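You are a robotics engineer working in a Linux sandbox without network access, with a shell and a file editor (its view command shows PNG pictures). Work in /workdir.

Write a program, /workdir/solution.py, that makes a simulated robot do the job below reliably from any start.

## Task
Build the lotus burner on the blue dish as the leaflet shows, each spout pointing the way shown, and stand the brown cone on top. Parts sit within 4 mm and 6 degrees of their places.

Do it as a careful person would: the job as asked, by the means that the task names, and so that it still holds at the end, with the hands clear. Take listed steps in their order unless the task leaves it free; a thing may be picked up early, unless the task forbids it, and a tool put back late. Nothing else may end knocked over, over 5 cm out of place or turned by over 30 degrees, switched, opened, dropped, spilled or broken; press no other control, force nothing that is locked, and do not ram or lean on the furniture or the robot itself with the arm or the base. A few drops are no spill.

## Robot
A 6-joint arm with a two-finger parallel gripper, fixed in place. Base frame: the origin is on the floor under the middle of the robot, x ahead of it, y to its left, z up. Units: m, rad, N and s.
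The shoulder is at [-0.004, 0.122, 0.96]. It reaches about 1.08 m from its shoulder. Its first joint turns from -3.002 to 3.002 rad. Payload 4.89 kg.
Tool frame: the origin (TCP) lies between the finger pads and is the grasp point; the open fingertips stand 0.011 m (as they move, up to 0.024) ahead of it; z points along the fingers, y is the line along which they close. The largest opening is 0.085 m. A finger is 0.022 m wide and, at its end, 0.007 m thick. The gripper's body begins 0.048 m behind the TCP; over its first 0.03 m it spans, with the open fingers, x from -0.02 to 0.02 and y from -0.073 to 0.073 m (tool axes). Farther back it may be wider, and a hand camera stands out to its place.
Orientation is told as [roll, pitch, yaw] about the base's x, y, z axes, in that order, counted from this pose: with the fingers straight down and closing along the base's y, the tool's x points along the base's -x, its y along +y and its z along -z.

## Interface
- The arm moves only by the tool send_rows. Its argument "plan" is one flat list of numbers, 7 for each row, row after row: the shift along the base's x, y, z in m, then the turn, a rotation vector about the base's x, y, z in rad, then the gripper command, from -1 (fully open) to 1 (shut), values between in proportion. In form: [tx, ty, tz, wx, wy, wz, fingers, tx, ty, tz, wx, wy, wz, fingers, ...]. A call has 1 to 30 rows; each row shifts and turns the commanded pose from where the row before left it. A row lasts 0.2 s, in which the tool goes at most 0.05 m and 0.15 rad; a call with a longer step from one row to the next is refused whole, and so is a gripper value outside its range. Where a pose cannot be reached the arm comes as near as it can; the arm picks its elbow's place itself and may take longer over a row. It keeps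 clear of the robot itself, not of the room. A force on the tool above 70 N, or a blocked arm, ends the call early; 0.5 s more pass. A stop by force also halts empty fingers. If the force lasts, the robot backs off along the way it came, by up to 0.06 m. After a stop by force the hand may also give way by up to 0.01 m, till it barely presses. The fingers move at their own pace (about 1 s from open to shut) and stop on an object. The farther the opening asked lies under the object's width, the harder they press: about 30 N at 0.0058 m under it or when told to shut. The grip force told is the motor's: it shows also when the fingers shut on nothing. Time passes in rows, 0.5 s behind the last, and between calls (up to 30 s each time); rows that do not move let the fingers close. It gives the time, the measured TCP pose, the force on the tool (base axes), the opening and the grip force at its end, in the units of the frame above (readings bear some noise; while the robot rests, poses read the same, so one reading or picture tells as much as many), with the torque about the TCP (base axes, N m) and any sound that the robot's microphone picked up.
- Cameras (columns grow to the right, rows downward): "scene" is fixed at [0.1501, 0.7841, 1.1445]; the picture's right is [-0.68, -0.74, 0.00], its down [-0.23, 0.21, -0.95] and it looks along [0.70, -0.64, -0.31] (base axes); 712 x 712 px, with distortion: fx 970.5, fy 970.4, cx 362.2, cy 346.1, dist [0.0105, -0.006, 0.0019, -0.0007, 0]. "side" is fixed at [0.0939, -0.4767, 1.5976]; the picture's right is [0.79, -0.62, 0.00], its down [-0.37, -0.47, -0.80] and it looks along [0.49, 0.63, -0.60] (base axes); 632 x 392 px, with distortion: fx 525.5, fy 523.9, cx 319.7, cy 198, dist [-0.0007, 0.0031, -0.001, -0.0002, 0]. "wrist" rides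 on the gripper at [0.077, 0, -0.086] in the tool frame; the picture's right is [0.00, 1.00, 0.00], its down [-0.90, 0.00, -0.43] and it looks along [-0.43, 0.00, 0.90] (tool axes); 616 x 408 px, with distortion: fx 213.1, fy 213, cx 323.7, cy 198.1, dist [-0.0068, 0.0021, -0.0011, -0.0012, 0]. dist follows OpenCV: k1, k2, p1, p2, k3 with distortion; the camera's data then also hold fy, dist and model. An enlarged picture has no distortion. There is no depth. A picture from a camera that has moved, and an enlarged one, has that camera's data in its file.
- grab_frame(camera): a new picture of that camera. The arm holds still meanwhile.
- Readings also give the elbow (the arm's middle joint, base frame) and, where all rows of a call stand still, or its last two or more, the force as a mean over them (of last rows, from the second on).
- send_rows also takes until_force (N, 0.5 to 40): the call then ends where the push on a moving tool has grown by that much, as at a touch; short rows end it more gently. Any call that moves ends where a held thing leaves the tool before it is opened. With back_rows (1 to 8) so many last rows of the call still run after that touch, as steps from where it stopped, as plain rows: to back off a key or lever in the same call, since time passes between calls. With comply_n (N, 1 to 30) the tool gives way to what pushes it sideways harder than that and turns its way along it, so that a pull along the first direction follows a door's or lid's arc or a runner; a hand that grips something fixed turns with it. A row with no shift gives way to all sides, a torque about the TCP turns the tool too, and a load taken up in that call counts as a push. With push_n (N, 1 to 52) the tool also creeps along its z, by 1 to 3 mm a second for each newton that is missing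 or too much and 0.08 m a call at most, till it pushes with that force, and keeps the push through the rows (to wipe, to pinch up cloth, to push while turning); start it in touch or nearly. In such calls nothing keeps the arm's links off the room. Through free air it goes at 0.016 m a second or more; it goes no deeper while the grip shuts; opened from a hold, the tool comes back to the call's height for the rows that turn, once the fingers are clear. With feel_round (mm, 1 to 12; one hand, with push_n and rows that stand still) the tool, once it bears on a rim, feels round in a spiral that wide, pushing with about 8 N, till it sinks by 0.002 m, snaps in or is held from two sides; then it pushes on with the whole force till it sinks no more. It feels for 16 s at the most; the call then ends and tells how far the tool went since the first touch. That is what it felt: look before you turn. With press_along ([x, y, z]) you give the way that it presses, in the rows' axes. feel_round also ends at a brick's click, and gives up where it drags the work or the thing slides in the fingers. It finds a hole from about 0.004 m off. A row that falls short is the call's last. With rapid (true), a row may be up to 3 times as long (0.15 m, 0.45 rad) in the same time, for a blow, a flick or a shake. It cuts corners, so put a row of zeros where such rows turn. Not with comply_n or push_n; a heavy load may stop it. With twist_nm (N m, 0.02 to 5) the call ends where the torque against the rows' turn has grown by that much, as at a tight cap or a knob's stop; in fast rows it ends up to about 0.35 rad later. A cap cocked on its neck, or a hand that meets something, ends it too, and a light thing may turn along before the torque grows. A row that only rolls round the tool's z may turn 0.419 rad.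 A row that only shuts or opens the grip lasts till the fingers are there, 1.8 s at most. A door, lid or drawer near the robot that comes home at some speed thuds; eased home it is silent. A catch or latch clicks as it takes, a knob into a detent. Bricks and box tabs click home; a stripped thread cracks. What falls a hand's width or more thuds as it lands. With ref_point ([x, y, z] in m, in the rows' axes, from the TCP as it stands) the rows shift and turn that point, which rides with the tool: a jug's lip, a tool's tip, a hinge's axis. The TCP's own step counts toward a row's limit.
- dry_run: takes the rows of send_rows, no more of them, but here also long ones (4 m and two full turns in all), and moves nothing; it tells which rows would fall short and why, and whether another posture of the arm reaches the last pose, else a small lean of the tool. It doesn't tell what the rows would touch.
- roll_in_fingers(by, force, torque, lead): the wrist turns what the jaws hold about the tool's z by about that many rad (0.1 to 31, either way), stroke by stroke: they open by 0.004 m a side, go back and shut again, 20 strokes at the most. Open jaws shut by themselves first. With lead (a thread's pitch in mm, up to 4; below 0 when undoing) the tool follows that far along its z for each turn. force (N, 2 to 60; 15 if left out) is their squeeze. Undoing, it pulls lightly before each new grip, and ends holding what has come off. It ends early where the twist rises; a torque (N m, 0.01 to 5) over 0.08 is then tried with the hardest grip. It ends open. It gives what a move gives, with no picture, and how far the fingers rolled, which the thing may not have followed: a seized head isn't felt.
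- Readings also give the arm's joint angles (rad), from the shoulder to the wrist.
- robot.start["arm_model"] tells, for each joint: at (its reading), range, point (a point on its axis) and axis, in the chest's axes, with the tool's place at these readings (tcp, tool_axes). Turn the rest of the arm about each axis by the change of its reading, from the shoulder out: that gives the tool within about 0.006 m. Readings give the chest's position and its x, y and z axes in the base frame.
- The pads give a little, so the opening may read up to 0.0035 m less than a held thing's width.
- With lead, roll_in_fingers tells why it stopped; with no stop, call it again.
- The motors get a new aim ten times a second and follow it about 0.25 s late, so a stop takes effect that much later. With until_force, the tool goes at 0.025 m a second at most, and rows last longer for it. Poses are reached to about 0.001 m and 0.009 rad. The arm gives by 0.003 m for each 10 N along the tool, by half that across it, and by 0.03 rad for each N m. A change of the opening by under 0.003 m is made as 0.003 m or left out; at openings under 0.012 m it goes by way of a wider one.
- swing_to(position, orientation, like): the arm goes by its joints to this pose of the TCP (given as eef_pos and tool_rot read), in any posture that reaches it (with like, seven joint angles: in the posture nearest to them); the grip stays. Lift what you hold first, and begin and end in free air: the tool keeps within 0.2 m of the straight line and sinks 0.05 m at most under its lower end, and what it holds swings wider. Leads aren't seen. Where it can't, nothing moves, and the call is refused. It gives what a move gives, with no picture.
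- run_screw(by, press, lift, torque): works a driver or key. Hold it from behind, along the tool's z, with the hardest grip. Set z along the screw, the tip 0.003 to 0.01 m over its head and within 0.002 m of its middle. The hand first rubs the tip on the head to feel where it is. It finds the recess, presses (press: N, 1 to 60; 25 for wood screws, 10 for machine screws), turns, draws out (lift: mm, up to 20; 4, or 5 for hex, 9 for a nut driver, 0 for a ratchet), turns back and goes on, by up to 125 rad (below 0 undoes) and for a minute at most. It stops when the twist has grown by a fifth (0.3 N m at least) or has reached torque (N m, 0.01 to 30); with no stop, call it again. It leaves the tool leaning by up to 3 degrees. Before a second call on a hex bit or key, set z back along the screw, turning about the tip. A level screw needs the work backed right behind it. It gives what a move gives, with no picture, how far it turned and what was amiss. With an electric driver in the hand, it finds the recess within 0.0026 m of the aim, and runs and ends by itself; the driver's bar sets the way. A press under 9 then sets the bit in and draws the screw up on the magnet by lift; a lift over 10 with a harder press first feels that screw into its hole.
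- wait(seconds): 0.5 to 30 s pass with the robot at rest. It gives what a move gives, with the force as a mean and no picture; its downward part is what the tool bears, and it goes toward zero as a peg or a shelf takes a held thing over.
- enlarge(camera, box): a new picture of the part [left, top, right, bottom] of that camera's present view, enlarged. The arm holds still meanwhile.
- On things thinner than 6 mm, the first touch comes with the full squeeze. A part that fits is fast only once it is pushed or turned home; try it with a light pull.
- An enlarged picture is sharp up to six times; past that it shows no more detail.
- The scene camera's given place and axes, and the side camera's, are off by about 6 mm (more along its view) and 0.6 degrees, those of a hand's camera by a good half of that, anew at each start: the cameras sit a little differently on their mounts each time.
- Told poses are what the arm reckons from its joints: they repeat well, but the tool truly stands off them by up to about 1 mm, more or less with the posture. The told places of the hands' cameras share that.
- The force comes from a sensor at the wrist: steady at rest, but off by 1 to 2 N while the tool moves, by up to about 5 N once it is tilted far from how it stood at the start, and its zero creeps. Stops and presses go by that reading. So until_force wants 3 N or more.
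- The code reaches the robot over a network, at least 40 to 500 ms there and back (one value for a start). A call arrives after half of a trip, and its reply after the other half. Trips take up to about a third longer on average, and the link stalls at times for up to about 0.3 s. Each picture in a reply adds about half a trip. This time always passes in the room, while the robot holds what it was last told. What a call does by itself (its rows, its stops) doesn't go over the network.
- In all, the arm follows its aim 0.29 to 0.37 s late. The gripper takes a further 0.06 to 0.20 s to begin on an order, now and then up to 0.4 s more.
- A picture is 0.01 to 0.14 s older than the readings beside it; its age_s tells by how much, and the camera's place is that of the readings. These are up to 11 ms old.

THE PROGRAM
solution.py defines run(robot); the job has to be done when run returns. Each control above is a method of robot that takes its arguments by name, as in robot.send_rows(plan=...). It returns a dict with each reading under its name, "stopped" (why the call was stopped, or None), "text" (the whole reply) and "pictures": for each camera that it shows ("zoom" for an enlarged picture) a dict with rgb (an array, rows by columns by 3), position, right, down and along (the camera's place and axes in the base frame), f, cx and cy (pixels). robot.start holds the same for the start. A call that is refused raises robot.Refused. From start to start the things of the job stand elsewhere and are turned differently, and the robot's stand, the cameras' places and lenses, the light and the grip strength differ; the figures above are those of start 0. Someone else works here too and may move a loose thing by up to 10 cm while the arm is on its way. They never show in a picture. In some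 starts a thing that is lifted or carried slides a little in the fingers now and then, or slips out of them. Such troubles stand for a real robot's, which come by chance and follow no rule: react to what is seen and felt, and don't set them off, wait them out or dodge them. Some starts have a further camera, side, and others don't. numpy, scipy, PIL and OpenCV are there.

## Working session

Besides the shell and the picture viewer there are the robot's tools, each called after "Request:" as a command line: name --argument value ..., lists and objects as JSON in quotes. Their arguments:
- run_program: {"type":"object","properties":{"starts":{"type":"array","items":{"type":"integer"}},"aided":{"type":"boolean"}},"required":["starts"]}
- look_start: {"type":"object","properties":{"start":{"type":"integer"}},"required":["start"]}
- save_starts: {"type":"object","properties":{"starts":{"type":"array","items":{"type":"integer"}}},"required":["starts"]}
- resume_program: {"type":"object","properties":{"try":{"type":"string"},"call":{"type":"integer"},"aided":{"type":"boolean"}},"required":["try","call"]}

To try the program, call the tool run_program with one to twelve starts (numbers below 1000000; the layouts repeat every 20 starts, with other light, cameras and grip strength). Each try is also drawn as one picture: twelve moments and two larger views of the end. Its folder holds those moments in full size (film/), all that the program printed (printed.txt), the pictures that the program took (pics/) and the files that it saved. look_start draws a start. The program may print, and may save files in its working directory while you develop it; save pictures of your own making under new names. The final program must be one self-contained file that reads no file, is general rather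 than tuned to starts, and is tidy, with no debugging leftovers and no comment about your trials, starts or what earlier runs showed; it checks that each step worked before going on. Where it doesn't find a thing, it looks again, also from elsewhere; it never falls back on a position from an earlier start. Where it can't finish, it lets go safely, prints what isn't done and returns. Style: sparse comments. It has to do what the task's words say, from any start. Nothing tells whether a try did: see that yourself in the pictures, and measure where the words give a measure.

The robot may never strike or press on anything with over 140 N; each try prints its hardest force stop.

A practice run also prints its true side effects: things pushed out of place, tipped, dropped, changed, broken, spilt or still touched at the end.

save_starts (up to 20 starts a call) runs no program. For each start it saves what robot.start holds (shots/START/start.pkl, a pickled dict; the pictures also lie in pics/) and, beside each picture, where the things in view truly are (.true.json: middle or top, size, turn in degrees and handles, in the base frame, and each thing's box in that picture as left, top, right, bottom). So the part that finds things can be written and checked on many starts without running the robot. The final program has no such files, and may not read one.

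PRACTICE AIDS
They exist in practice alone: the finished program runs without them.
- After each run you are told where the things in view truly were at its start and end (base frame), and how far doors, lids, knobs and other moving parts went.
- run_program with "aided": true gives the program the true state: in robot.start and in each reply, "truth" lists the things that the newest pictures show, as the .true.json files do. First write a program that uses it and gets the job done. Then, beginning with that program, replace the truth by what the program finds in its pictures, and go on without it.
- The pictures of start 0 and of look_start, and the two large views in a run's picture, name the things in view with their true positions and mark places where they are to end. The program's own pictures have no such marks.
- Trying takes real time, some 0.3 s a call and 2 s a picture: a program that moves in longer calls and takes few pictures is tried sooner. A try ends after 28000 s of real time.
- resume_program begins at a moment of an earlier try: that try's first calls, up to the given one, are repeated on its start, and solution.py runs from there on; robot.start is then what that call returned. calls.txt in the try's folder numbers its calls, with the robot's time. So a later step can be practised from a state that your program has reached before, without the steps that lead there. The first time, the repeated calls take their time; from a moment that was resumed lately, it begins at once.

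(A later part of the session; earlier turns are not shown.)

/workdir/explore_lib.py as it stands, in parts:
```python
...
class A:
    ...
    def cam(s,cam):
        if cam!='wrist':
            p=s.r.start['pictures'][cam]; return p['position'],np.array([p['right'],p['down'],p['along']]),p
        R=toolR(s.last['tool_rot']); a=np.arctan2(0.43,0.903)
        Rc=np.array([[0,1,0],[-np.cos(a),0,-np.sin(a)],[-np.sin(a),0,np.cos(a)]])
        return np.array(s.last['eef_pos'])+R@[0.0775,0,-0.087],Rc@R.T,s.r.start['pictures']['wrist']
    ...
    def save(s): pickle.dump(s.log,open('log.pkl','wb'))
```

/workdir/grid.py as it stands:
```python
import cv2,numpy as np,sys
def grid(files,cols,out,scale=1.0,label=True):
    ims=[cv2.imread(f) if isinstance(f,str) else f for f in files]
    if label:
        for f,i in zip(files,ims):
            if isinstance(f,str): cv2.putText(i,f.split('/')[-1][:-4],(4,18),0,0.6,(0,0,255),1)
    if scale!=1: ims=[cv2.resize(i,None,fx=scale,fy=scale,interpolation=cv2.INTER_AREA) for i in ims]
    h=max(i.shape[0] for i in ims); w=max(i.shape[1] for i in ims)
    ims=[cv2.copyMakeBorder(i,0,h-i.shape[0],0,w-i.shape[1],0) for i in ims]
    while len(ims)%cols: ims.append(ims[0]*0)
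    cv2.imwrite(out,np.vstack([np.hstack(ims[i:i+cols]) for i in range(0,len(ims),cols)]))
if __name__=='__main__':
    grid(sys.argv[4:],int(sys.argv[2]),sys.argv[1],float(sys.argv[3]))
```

View /workdir/tmp/a.png

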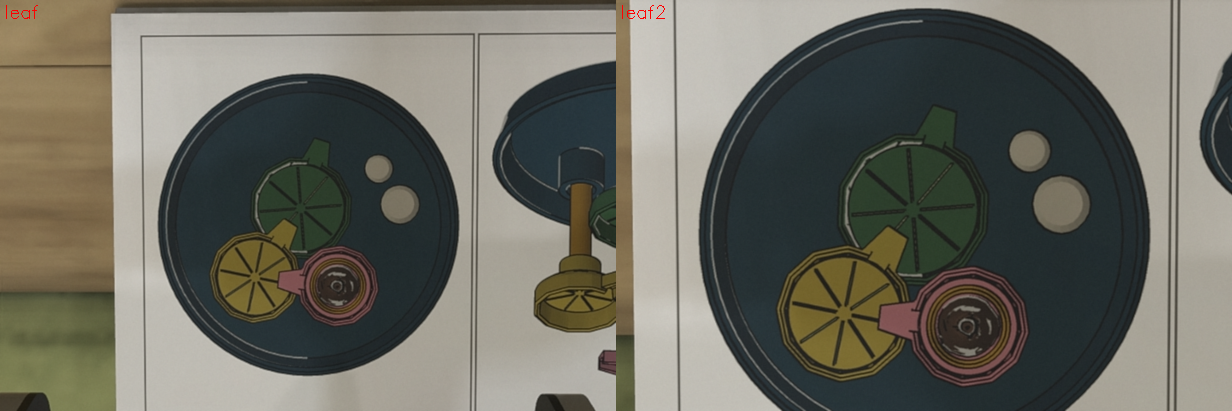

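View /workdir/tmp/b.png

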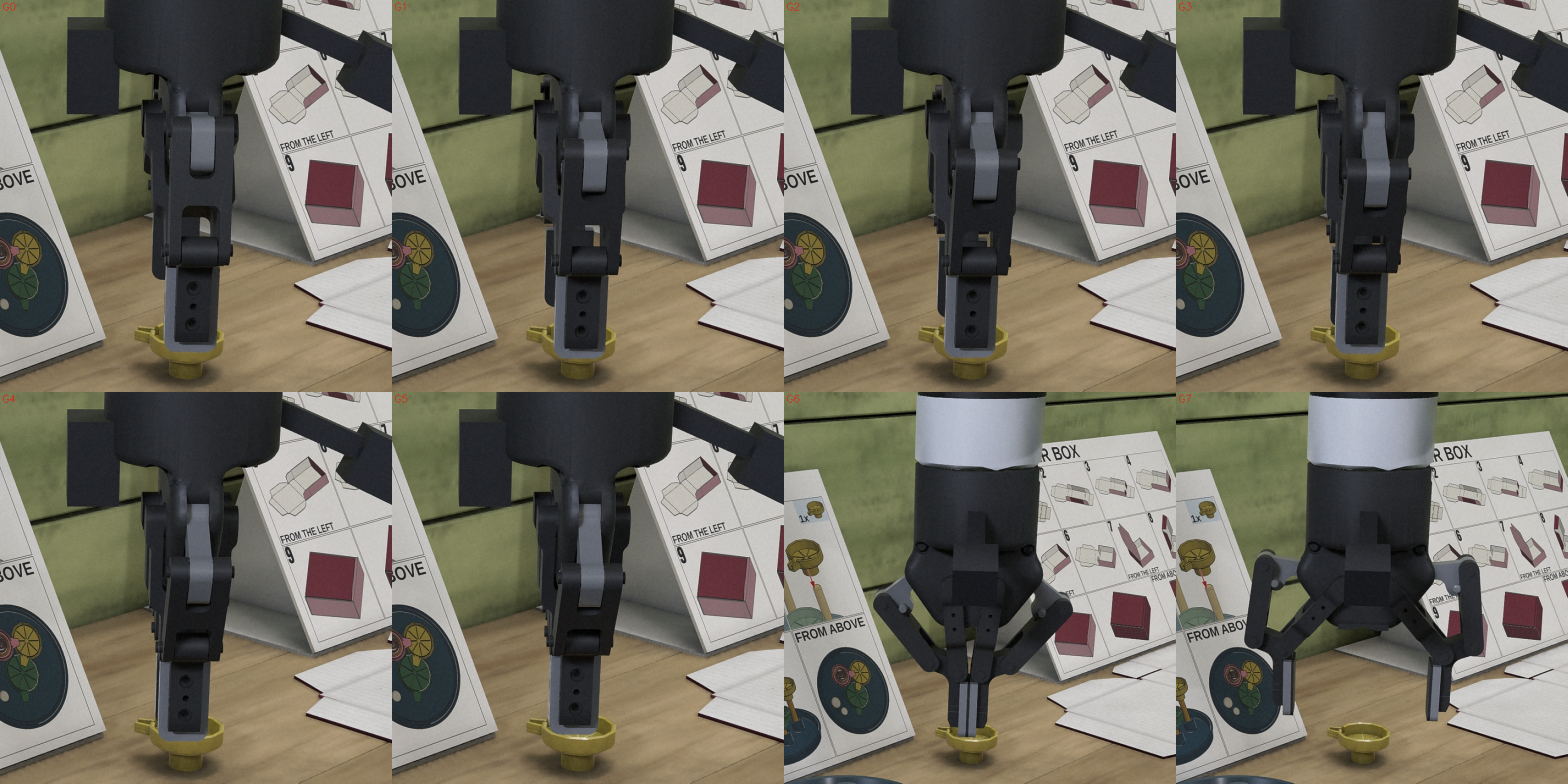

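View /workdir/tmp/c.png

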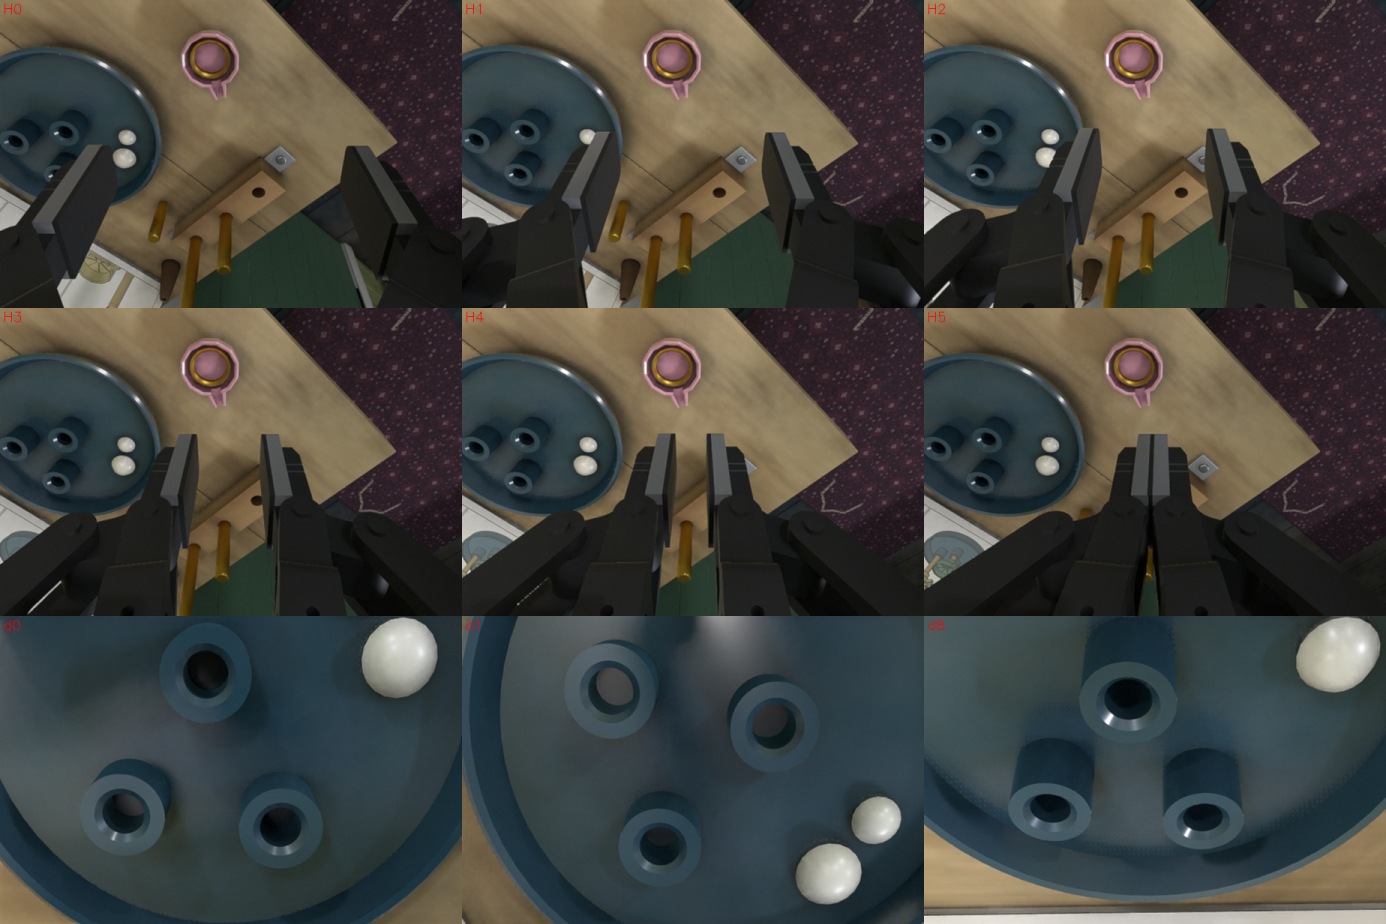

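```bash
cd /workdir
cat > m0.py <<'EOF'
import numpy as np, cv2, pickle
from scipy.spatial.transform import Rotation as Rot
from scipy.optimize import least_squares
class View:
    def __init__(s,p):
        s.rgb=p['rgb']; s.img=cv2.GaussianBlur(np.sqrt(p['rgb'].astype(np.float32)+8)*16,(0,0),0.8)
        R=np.array([p['right'],p['down'],p['along']]); u,_,vt=np.linalg.svd(R); s.R=u@vt
        s.c=np.array(p['position']); s.f=p['f']; s.pp=np.array([p['cx'],p['cy']])
    def pose(s,cal):
        return s.c+s.R.T@cal[:3], Rot.from_rotvec(cal[3:6]).as_matrix()@s.R
    def proj(s,X,cal):
        c,R=s.pose(cal); q=(X-c)@R.T
        return q[...,:2]/q[...,2:]*s.f*(1+(cal[6] if len(cal)>6 else 0))+s.pp
    def back(s,uv,z,cal):
        c,R=s.pose(cal); d=np.c_[(np.atleast_2d(uv)-s.pp)/s.f,np.ones(len(np.atleast_2d(uv)))]@R
        return c+d*((z-c[2])/d[:,2])[:,None]
    def edges(s,p,t,L):
        n=np.c_[-t[:,1],t[:,0]]; o=np.arange(-L-1,L+1.01,0.5)
        prof=0
        for k in (-2,0,2):
            q=(p+k*t)[:,None]+o[None,:,None]*n[:,None]
            prof=prof+cv2.remap(s.img,q[...,0].astype(np.float32),q[...,1].astype(np.float32),cv2.INTER_LINEAR,borderMode=cv2.BORDER_REPLICATE)/3
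        g=np.linalg.norm(prof[:,2:]-prof[:,:-2],axis=2); o=o[1:-1]
        pk=(g[:,1:-1]>=g[:,2:])&(g[:,1:-1]>g[:,:-2])
        sc=np.where(pk,np.sqrt(g[:,1:-1])*np.exp(-0.5*(o[1:-1]/L)**2*2),0)
        i=sc.argmax(1)+1; r=np.arange(len(p))
        a,b,c=g[r,i-1],g[r,i],g[r,i+1]
        d=o[i]+0.5*np.clip(0.5*(a-c)/np.minimum(a-2*b+c,-1e-6),-1,1)
        h,w=s.img.shape[:2]
        ok=(sc.max(1)>0)&(b>1.5)&(p[:,0]>3)&(p[:,1]>3)&(p[:,0]<w-4)&(p[:,1]<h-4)
        return p+d[:,None]*n,n,ok,b
def circle(c,r,n=48):
    a=np.arange(n)*2*np.pi/n; e=np.c_[np.cos(a),np.sin(a),0*a]
    return np.array(c)+r*e, np.c_[-e[:,1],e[:,0],0*a]
def fit(views,model,x0,Ls,prior=None):
    x=np.array(x0,float)
    for L in Ls:
        obs=[]
        for i,v in enumerate(views):
            P,T,cal=model(x,i); p=v.proj(P,cal); t=v.proj(P+1e-4*T,cal)-p; t/=np.linalg.norm(t,axis=1)[:,None]
            obs.append(v.edges(p,t,L))
        def res(x):
            r=[]
            for i,(v,(q,n,ok,b)) in enumerate(zip(views,obs)):
                P,T,cal=model(x,i); r.append(((v.proj(P,cal)-q)*n).sum(1)[ok])
            if prior: r.append(prior(x))
            return np.concatenate(r)
        s=least_squares(res,x,loss='cauchy',f_scale=max(0.4,L/5),x_scale=1e-3,max_nfev=12); x=s.x
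    return x,s,obs
def draw(v,P,cal,sc=1):
    im=cv2.resize(np.clip(v.rgb[:,:,::-1]*1.5,0,255).astype(np.uint8),None,fx=sc,fy=sc,interpolation=cv2.INTER_CUBIC)
    for p in (v.proj(P,cal)+0.5)*sc-0.5: cv2.circle(im,(int(p[0]*16),int(p[1]*16)),12,(0,0,255),-1,cv2.LINE_AA,4)
    return im
EOF
cat > m1.py <<'EOF'
from m0 import *
from grid import grid
log={n:(p,l) for n,p,l in pickle.load(open('runs/003_start0/log.pkl','rb'))}
# pebbles give the first calibration
V=[View(log[f'D{i}'][0]) for i in range(13)]
obs=[]
for v in V:
    m=(v.rgb.min(2)>120).astype(np.uint8); n,l,st,ce=cv2.connectedComponentsWithStats(m)
    X=v.back(ce,0.752,np.zeros(6)); o=[]
    for g in ([0.722,0.311],[0.701,0.302]):
        d=np.linalg.norm(X[:,:2]-g,axis=1)+(st[:,4]<60); o.append(ce[d.argmin()])
    obs.append(o)
obs=np.array(obs)
def r(x): return np.concatenate([(v.proj(x[6:].reshape(2,3),x[:6])-o).ravel() for v,o in zip(V,obs)])
s=least_squares(r,[0]*6+[0.722,0.311,0.752,0.701,0.302,0.752],loss='cauchy',x_scale=1e-3); print(s.x.round(4),np.abs(s.fun).round(1).max(), np.median(np.abs(s.fun)))
cal=s.x[:6]
v=View(log['d0'][0]); S=v.back(np.array([[206,57],[123,198],[280,210]])/0.75,0.769,cal); print(S)
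V=[View(log[f'{k}{i}'][0]) for k in 'dD' for i in range(13)]
def model(x,i):
    P=[];T=[]
    for k in range(3):
        for r,dz in ((x[14],0),(x[15],0),(x[16],x[17])):
            a,b=circle([x[7+2*k],x[8+2*k],x[13]+dz],r,32);P.append(a);T.append(b)
    for r,z in ((x[20],x[21]),):
        a,b=circle([x[18],x[19],z],r,96);P.append(a);T.append(b)
    return np.vstack(P),np.vstack(T),x[:7]
x0=[*cal,0,*S[:,:2].ravel(),0.769,0.013,0.0085,0.0065,-0.002,0.726,0.256,0.085,0.762]
x,s,obs=fit(V,model,x0,[5,4,3,2,2])
np.set_printoptions(suppress=True,linewidth=150)
print((x*1000).round(2),np.median(np.abs(s.fun)))
np.save('tmp/x0.npy',x)
for i,v in enumerate(V):
    P,T,cal=model(x,i); q,n,ok,b=obs[i]; e=(v.proj(P,cal)-q); w=ok&(np.abs((e*n).sum(1))<1.5)
    sh=np.linalg.lstsq(n[w],(e*n).sum(1)[w],rcond=None)[0]
    print(i,w.mean().round(2),(sh/v.f*0.2*1000).round(2),end='; ')
grid([draw(V[i],model(x,i)[0],x[:7]) for i in (0,2,8,13,21,23)],2,'tmp/a.png')
EOF
time python3 m1.py
```

```text
[ 2.800e-03 -2.000e-04  3.800e-03 -9.500e-03  5.600e-03 -2.660e-02
  7.135e-01  3.080e-01  7.524e-01  6.944e-01  2.963e-01  7.521e-01] 50.4 0.590026389087086
[[0.71593653 0.2526658  0.769     ]
 [0.75408875 0.22680525 0.769     ]
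 [0.75910415 0.2723954  0.769     ]]
[  3.44   0.45   0.32  -6.8    1.42   4.11  -6.21 716.37 251.72 756.15 226.25 760.32 273.68 768.97  12.61   8.28   6.21  -2.15 726.52 255.91  85.57
 760.46] 0.2957213054807887
0 0.76 [0.01 0.01]; 1 0.77 [-0.05 -0.07]; 2 0.65 [-0.22 -0.21]; 3 0.76 [0.1  0.03]; 4 0.76 [-0.06 -0.  ]; 5 0.78 [-0.11  0.  ]; 6 0.76 [0.02 0.02]; 7 0.77 [-0.05 -0.03]; 8 0.3 [-0.06 -0.32]; 9 0.79 [ 0.06 -0.05]; 10 0.77 [-0.07 -0.07]; 11 0.76 [0.05 0.11]; 12 0.76 [0.01 0.08]; 13 0.89 [0.07 0.13]; 14 0.94 [0.1  0.01]; 15 0.96 [-0.09 -0.1 ]; 16 0.97 [0.09 0.06]; 17 0.95 [-0.02  0.06]; 18 0.94 [0.   0.11]; 19 0.95 [0.15 0.02]; 20 0.92 [-0.01 -0.02]; 21 0.81 [ 0.   -0.48]; 22 0.92 [ 0.2  -0.01]; 23 0.92 [ 0.02 -0.02]; 24 0.93 [0.08 0.18]; 25 0.93 [0.11 0.31]; 
real	0m8.734s
user	0m12.042s
sys	0m0.333s
```

View /workdir/tmp/a.png

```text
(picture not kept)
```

```bash
cd /workdir; cat > m2.py <<'EOF'
from m0 import *
from grid import grid
np.set_printoptions(suppress=True,linewidth=170)
log={n:(p,l) for n,p,l in pickle.load(open('runs/003_start0/log.pkl','rb'))}
V=[View(log[f'{k}{i}'][0]) for k in 'dD' for i in range(13)]
def model(x,i):
    P=[];T=[]
    for k in range(3):
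        for r,dz in ((x[14],0),(x[15],0),(x[16],x[17])):
            a,b=circle([x[7+2*k],x[8+2*k],x[13]+dz],r,32);P.append(a);T.append(b)
    for r,z in ((x[20],x[21]),):
        a,b=circle([x[18],x[19],z],r,96);P.append(a);T.append(b)
    return np.vstack(P),np.vstack(T),x[:7]
x=np.load('tmp/x0.npy')
for name,pr in (('free f',None),('fixed f',lambda x:np.array([x[6]*1e5]*50))):
    y=x.copy()
    if pr: y[6]=0
    y,s,obs=fit(V,model,y,[4,4,3,3,2,2,2,2],pr)
    print(name,(y*1000).round(2),np.median(np.abs(s.fun)),s.cost)
    np.save('tmp/x1.npy' if pr is None else 'tmp/x2.npy',y)
    S=y[7:13].reshape(3,2); c=y[18:20]
    print(' rel',((S-c)*1000).round(2).tolist(),[np.linalg.norm(S[i]-S[i-1]).round(5) for i in range(3)])
    for i,v in enumerate(V[:13]):
        P,T,cal=model(y,i); q,n,ok,b=obs[i]; e=(v.proj(P,cal)-q); w=ok&(np.abs((e*n).sum(1))<1.5)
        sh=np.linalg.lstsq(n[w],(e*n).sum(1)[w],rcond=None)[0]
        print(i,w.mean().round(2),(sh/v.f*0.2*1000).round(2),end='; ')
    print()
EOF
time python3 m2.py; cd runs/003_start0; python3 ../../grid.py /workdir/tmp/a.png 3 0.8 g?.png y?.png p?.png
```

```text
free f [  3.44   0.46   0.3   -6.87   1.36   4.37  -5.93 716.38 251.72 756.16 226.25 760.31 273.68 768.97  12.61   8.28   6.21  -2.16 726.52 255.9   85.57 760.43] 0.2953029349190893 463.97978131292166
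 rel [[-10.15, -4.18], [29.63, -29.65], [33.79, 17.78]] [np.float64(0.04912), np.float64(0.04723), np.float64(0.04761)]
0 0.77 [0.   0.01]; 1 0.77 [-0.05 -0.07]; 2 0.65 [-0.22 -0.21]; 3 0.76 [0.1  0.03]; 4 0.76 [-0.06 -0.  ]; 5 0.78 [-0.11  0.  ]; 6 0.76 [0.02 0.01]; 7 0.77 [-0.05 -0.03]; 8 0.31 [-0.06 -0.31]; 9 0.79 [ 0.06 -0.05]; 10 0.77 [-0.07 -0.07]; 11 0.76 [0.05 0.11]; 12 0.76 [0.01 0.09]; 
fixed f [  3.4    0.46   0.37  -8.05   0.93   6.21  -0.   716.55 251.69 756.15 226.45 760.19 273.61 768.93  12.54   8.23   6.18  -2.14 726.61 255.87  85.2  760.09] 0.29156193410068143 462.96230923791853
 rel [[-10.07, -4.18], [29.54, -29.41], [33.58, 17.74]] [np.float64(0.04884), np.float64(0.04696), np.float64(0.04733)]
0 0.77 [0.   0.01]; 1 0.77 [-0.04 -0.07]; 2 0.65 [-0.22 -0.21]; 3 0.77 [0.09 0.03]; 4 0.76 [-0.06 -0.  ]; 5 0.79 [-0.11  0.  ]; 6 0.76 [0.02 0.01]; 7 0.77 [-0.05 -0.03]; 8 0.3 [-0.05 -0.3 ]; 9 0.8 [ 0.05 -0.05]; 10 0.78 [-0.07 -0.07]; 11 0.76 [0.04 0.11]; 12 0.76 [0.02 0.08]; 
real	0m18.886s
user	0m26.988s
sys	0m0.268s
```

View /workdir/tmp/a.png

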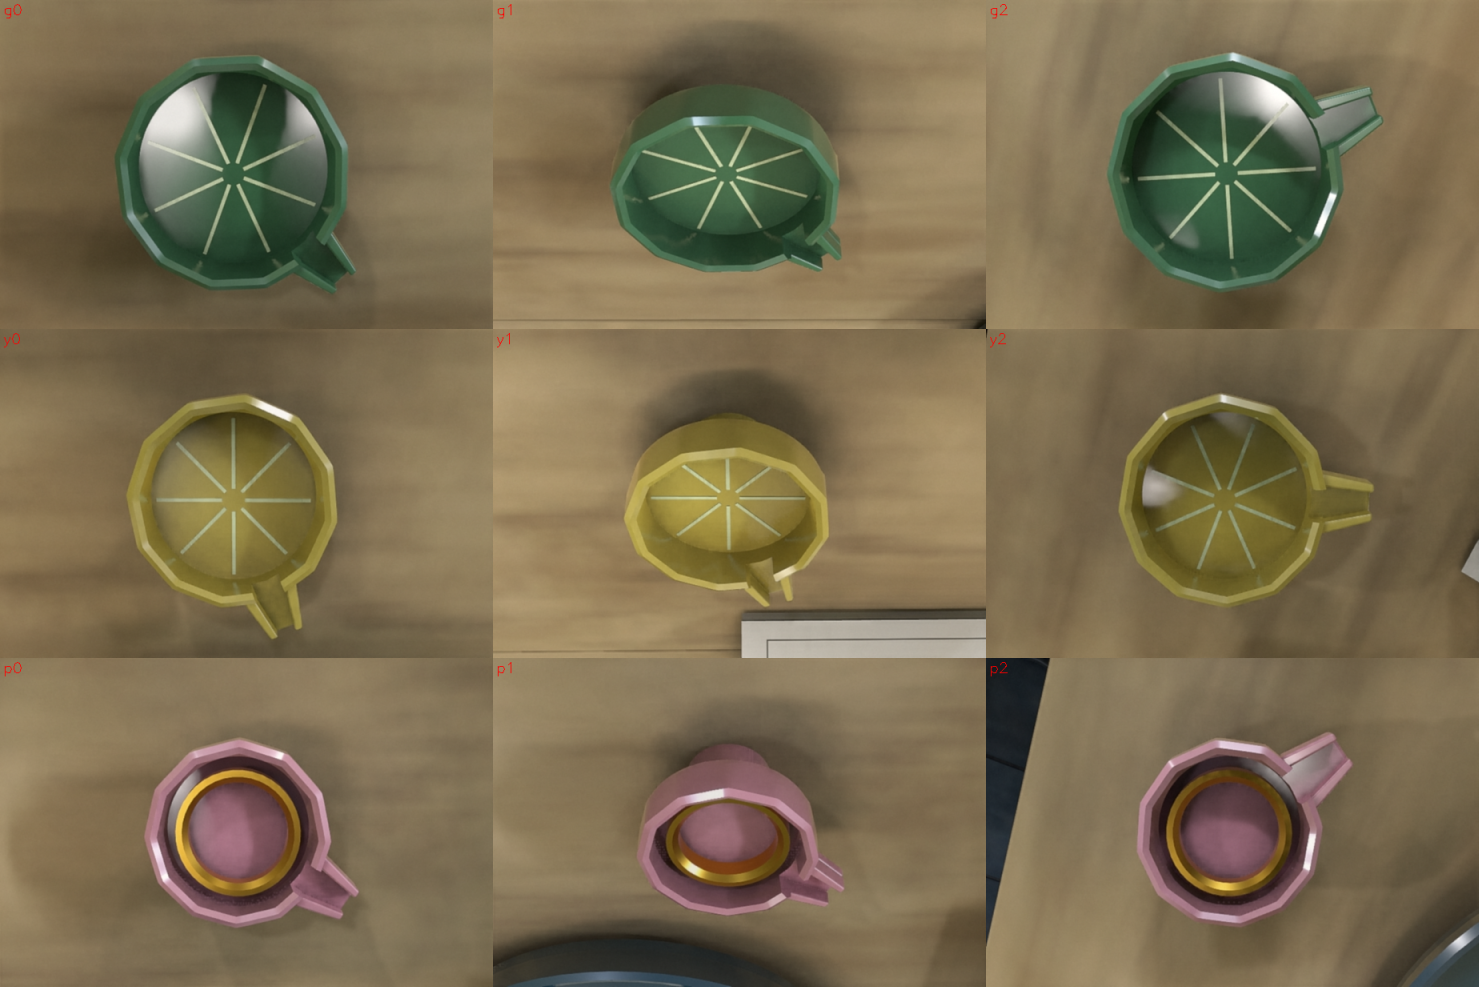

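```bash
cd /workdir; cat > m3.py <<'EOF'
from m0 import *
from grid import grid
np.set_printoptions(suppress=True,linewidth=170)
log={n:(p,l) for n,p,l in pickle.load(open('runs/003_start0/log.pkl','rb'))}
cal=np.load('tmp/x2.npy')[:6]
# bowl: x = cx,cy,z,yaw, ro, ri, spout(x0,w0,x1,w1,dz)
def seg(a,b,n):
    a,b=np.array(a,float),np.array(b,float); t=np.linspace(0.15,0.85,n)[:,None]
    return a+t*(b-a),np.tile((b-a)/np.linalg.norm(b-a),(n,1))
def poly(r,z,n=4):
    P=[];T=[]
    for k in range(1,12):
        a=np.radians(30*k); e=np.array([np.cos(a),np.sin(a),0]); t=np.array([-e[1],e[0],0]); h=r*np.tan(np.radians(15))
        p,q=seg(r*e-h*t+[0,0,z],r*e+h*t+[0,0,z],n);P.append(p);T.append(q)
    return np.vstack(P),np.vstack(T)
out=[]
for nme,c,yaw,r in (('g',[0.599,0.0885],48,0.0285),('y',[0.7705,0.0447],23,0.0255),('p',[0.578,0.294],59,0.0225)):
    V=[View(log[f'{nme}{i}'][0]) for i in range(3)]
    def model(x,i):
        a,b=poly(x[4],0); c,d=poly(x[5],0)
        R=Rot.from_rotvec([0,0,x[3]]).as_matrix()
        return np.vstack([a,c])@R.T+x[:3],np.vstack([b,d])@R.T,cal
    x,s,obs=fit(V,model,[*c,0.77,np.radians(yaw),r,r-0.003],[6,5,4,3,2,2])
    print(nme,(x*1000).round(2),np.degrees(x[3]),np.median(np.abs(s.fun)))
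    R=Rot.from_rotvec([0,0,x[3]]).as_matrix()
    for v in V[::2]:
        u,w=np.meshgrid(np.arange(-300,450)/1e4,-np.arange(-300,300)/1e4)
        q=v.proj(np.stack([u,w,0*u],-1)@R.T+x[:3],cal).astype(np.float32)
        im=cv2.remap(v.rgb[:,:,::-1],q[...,0],q[...,1],cv2.INTER_CUBIC); im=np.clip(im*1.4,0,255).astype(np.uint8)
        for i in range(0,750,50):
            for j in range(0,600,50): cv2.circle(im,(i,j),1,(0,0,255),-1)
        out.append(im)
grid(out,2,'tmp/a.png',0.9)
# leaflet
v=View(log['leaf2'][0]); v1=View(log['leaf'][0])
def lm(x,i):
    R=Rot.from_rotvec(x[3:6]).as_matrix()@B
    a,b=circle([0,0,0],0.085*x[6],120)
    return a@R.T+x[:3],b@R.T,cal
EOF
python3 m3.py
```

```text
g [599.81  88.59 769.41 901.93  28.17  25.25] 51.67692052769641 0.8194488575232485
y [770.53  44.45 769.5  404.51  25.21  22.63] 23.176927483201403 0.8080024083692496
p [ 578.56  293.93  770.25 1071.58   21.98   19.54] 61.39699703291871 0.8167581987105383
```

View /workdir/tmp/a.png

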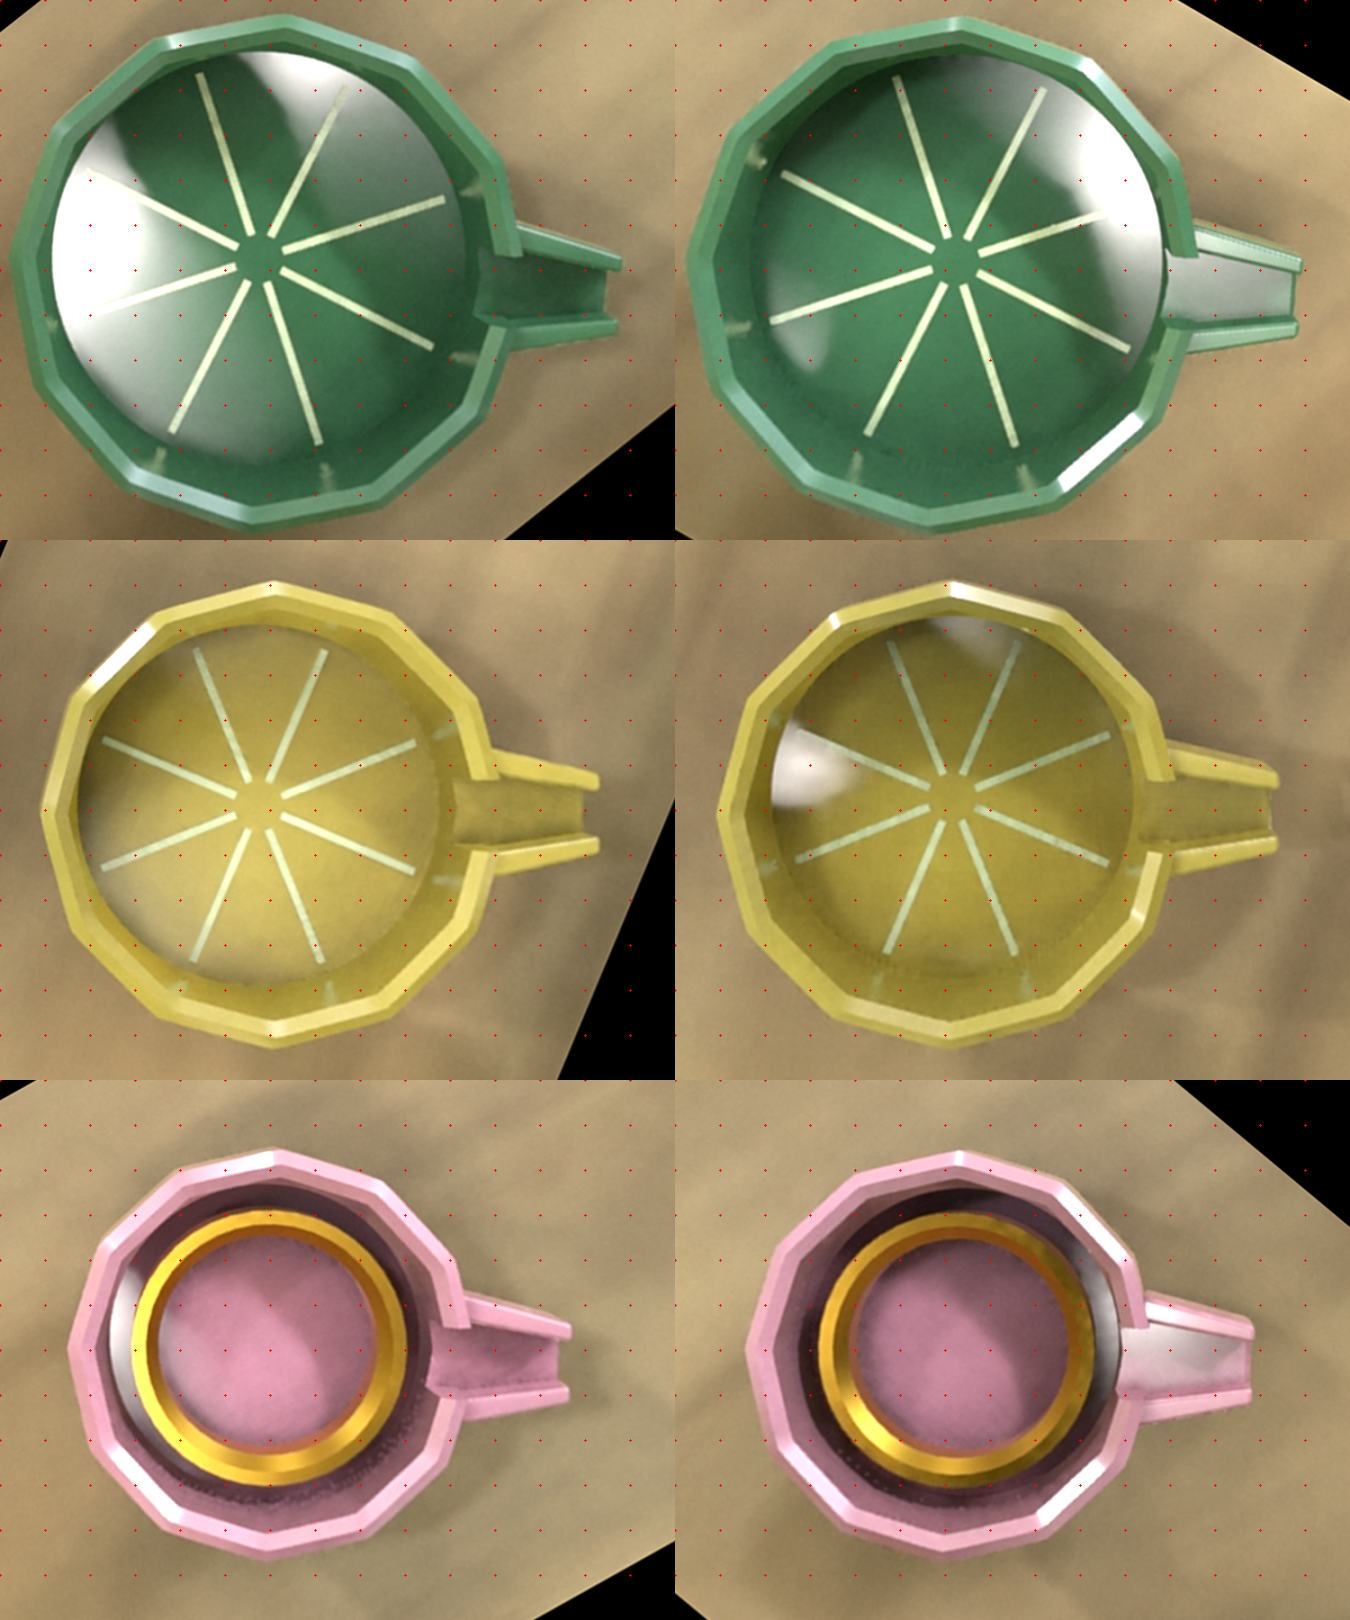

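```bash
cd /workdir; cat > m3.py <<'EOF'
from m0 import *
from grid import grid
np.set_printoptions(suppress=True,linewidth=170)
log={n:(p,l) for n,p,l in pickle.load(open('runs/003_start0/log.pkl','rb'))}
cal=np.load('tmp/x2.npy')[:6]
def seg(a,b,n):
    a,b=np.array(a,float),np.array(b,float); t=np.linspace(0.2,0.8,n)[:,None]
    return a+t*(b-a),np.tile((b-a)/np.linalg.norm(b-a),(n,1))
def cat(L): return np.vstack([l[0] for l in L]),np.vstack([l[1] for l in L])
def pt(r,a,z): return [r*np.cos(np.radians(a)),r*np.sin(np.radians(a)),z]
def poly(r,z,n=4): return cat([seg(pt(r,30*k,z),pt(r,30*k+30,z),n) for k in range(1,11)])
out=[]
for nme,c,yaw,r in (('g',[0.5995,0.0885],48,0.0285),('y',[0.7705,0.0447],23,0.0255),('p',[0.578,0.294],59,0.0225)):
    V=[View(log[f'{nme}{i}'][0]) for i in range(3)]
    def model(x,i):
        L=[poly(x[4],0),poly(x[5],0)]
        for s in (1,-1): L.append(seg([r,s*x[6],x[8]],[r+0.012,s*x[7],x[8]],5))
        if nme=='p': L+=[circle([0,0,x[9]],x[10],36),circle([0,0,x[11]],x[12],36)]
        else:
            for k in range(8):
                a=22.5+45*k; t=np.array(pt(1,a+90,0))
                for s in (1,-1): L.append(seg(pt(0.003,a,x[9])+s*x[10]*t,pt(r*0.75,a,x[9])+s*x[10]*t,4))
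        P,T=cat(L)
        R=Rot.from_rotvec([0,0,x[3]]).as_matrix()
        return P@R.T+x[:3],T@R.T,cal
    x,s,obs=fit(V,model,[*c,0.77,np.radians(yaw),r,r-0.003,0.0072,0.0045,-0.001]+([-0.005,0.0158,-0.007,0.0128] if nme=='p' else [-0.011,0.0005]),[4,3,3,2,2,2])
    print(nme,(x*1000).round(2),np.degrees(x[3]),np.median(np.abs(s.fun)))
    for i in range(2): out.append(draw(V[i],model(x,i)[0],cal)[30:390,110:510])
grid(out,3,'tmp/a.png',1.1)
# leaflet: drawing plane, orthographic plan
B=np.array([[0,0.5,-0.866],[-1,0,0],[0,0.866,0.5]])
V=[View(log['leaf2'][0]),View(log['leaf'][0])]
c0=V[0].back([924-616,228],0.8,cal)[0]
S=np.array([[4,-10],[30,29],[-17,34]])/1000
def lm(x,i):
    R=Rot.from_rotvec(x[3:6]).as_matrix()@B
    L=[circle([0,0,0],x[6],120)]
    for k,r in enumerate((0.0285,0.0255,0.0225)):
        l=[poly(r,0)] if k else [cat([seg(pt(r,30*j,0),pt(r,30*j+30,0),4) for j in (1,2,3,8,9,10)])]
        for s in (1,-1): l.append(seg([r,s*0.0072,0],[r+0.012,s*0.0045,0],6))
        if k<2:
          for j in range(8):
            a=22.5+45*j; t=np.array(pt(1,a+90,0))
            for s in (1,-1): l.append(seg(pt(0.003,a,0)+s*0.0006*t,pt(r*0.75,a,0)+s*0.0006*t,4))
        P,T=cat(l); Q=Rot.from_rotvec([0,0,x[7+k]]).as_matrix()
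        L.append((P@Q.T+[*S[k],0],T@Q.T))
    P,T=cat(L)
    return P*sc@R.T+x[:3],T@R.T,cal
d=np.linalg.norm(c0-V[0].c); sc=225.5/V[0].f*((c0-V[0].c)@V[0].R[2])/0.085
x=np.array([*c0,0,0,0,0.085,*np.radians([-108,-123.7,-6])])
x,s,obs=fit(V[:1],lm,x,[6,5,4,3,3,2,2,2])
print(sc,x.round(4),np.degrees(x[7:]),np.degrees(np.arctan2(-39,-26)),np.degrees(np.arctan2(-5,47)))
cv2.imwrite('tmp/b.png',draw(V[0],lm(x,0)[0],cal,2)[:,150:1100])
EOF
python3 m3.py
```

```text
g [600.16  88.15 769.2  827.27  29.19  26.08   6.9    4.21  -2.36 -10.27   0.48] 47.39926019370253 0.3702585632273758
y [770.69  44.51 769.49 395.49  25.62  22.45   7.6    4.87  -2.69  -9.81   0.  ] 22.659702532157233 0.5579131277774415
p [ 578.16  293.91  770.53 1020.32   22.88   19.84    7.41    4.71   -1.7    -5.4    15.3    -7.6    12.84] 58.460068333034776 0.4823334756044091
0.5324070443070579 [ 0.8796  0.1069  0.7978  0.0119 -0.0181  0.0426  0.0878 -1.8901 -2.163  -0.1255] [-108.29339174 -123.93153224   -7.18906893] -123.6900675259798 -6.0724564072077
```

View /workdir/tmp/a.png

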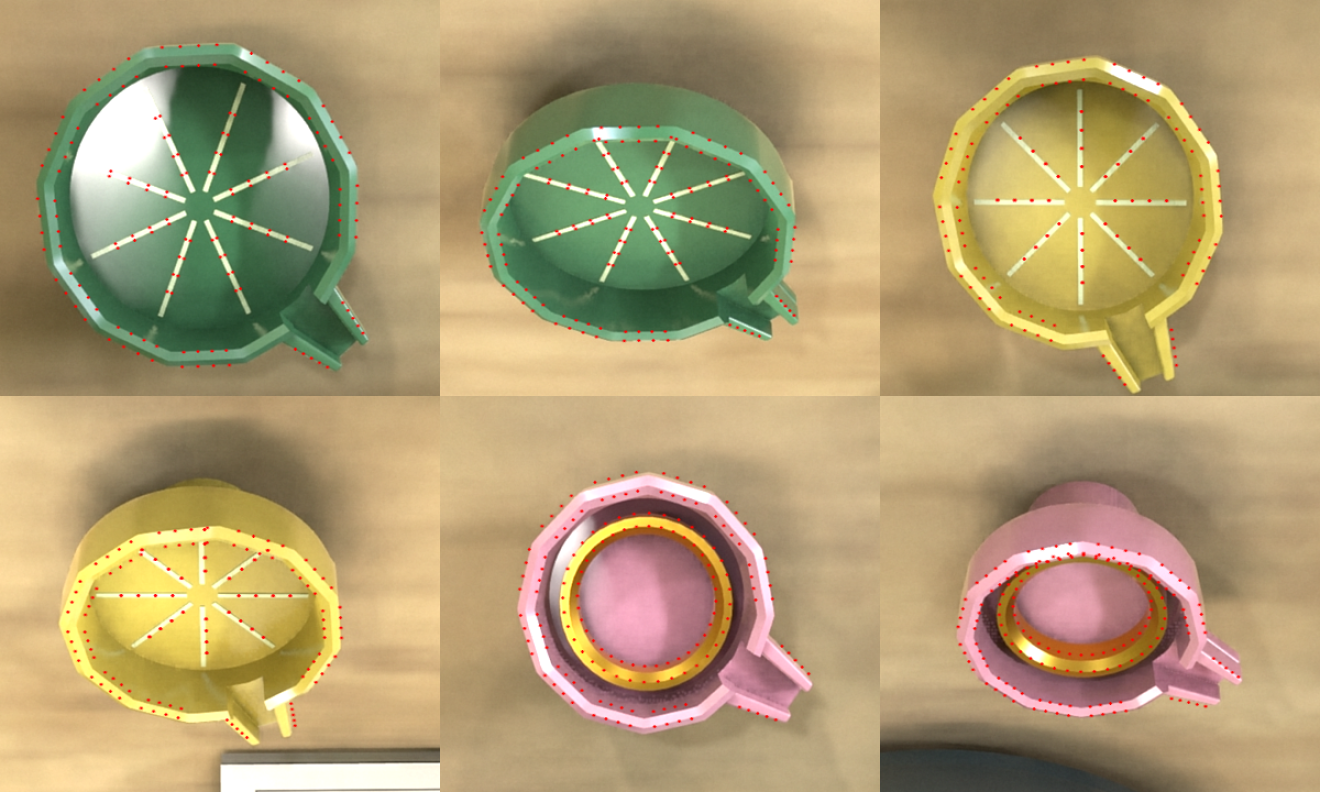

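View /workdir/tmp/b.png

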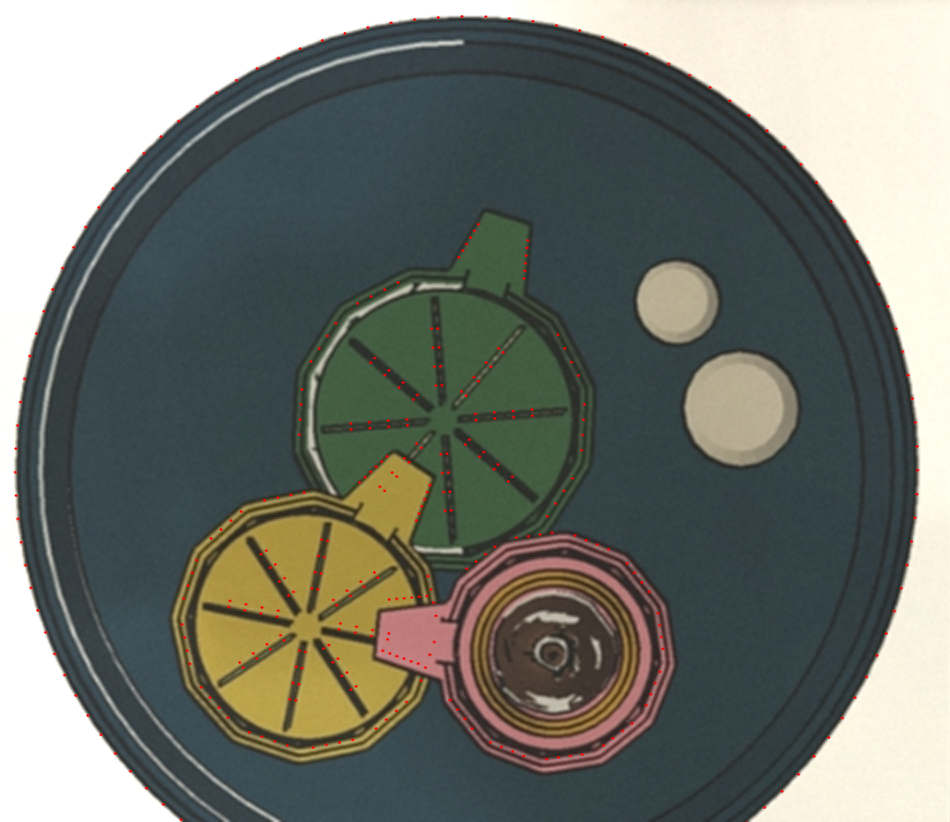

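```bash
cd /workdir
cat > m4.py <<'EOF'
from m0 import *
from grid import grid
log={n:(p,l) for n,p,l in pickle.load(open('runs/003_start0/log.pkl','rb'))}
out=[]
for n,ax in (('G0',0),('G7',1),('G6',1)):
    p,l=log[n]; v=View(p); R=Rot.from_euler('xyz',l['tool_rot']).as_matrix()@np.diag([-1.,1,-1])
    u,w=np.meshgrid(np.arange(-100,110,0.4)/1e3,np.arange(-170,40,0.4)/1e3)
    X=np.zeros(u.shape+(3,)); X[...,ax]=u; X[...,2]=w
    q=v.proj(X@R.T+l['eef_pos'],np.zeros(6)).astype(np.float32)
    im=cv2.remap(v.rgb[:,:,::-1],q[...,0],q[...,1],cv2.INTER_CUBIC); im=(255*(im/255.)**0.55).astype(np.uint8)
    for i in range(0,525,25):
        for j in range(0,525,25): cv2.circle(im,(i,j),2 if (i==250 or j==425) else 1,(0,0,255),-1)
    out.append(im)
grid(out,3,'tmp/a.png',1)
EOF
python3 m4.py
```

```text
(no output)
```

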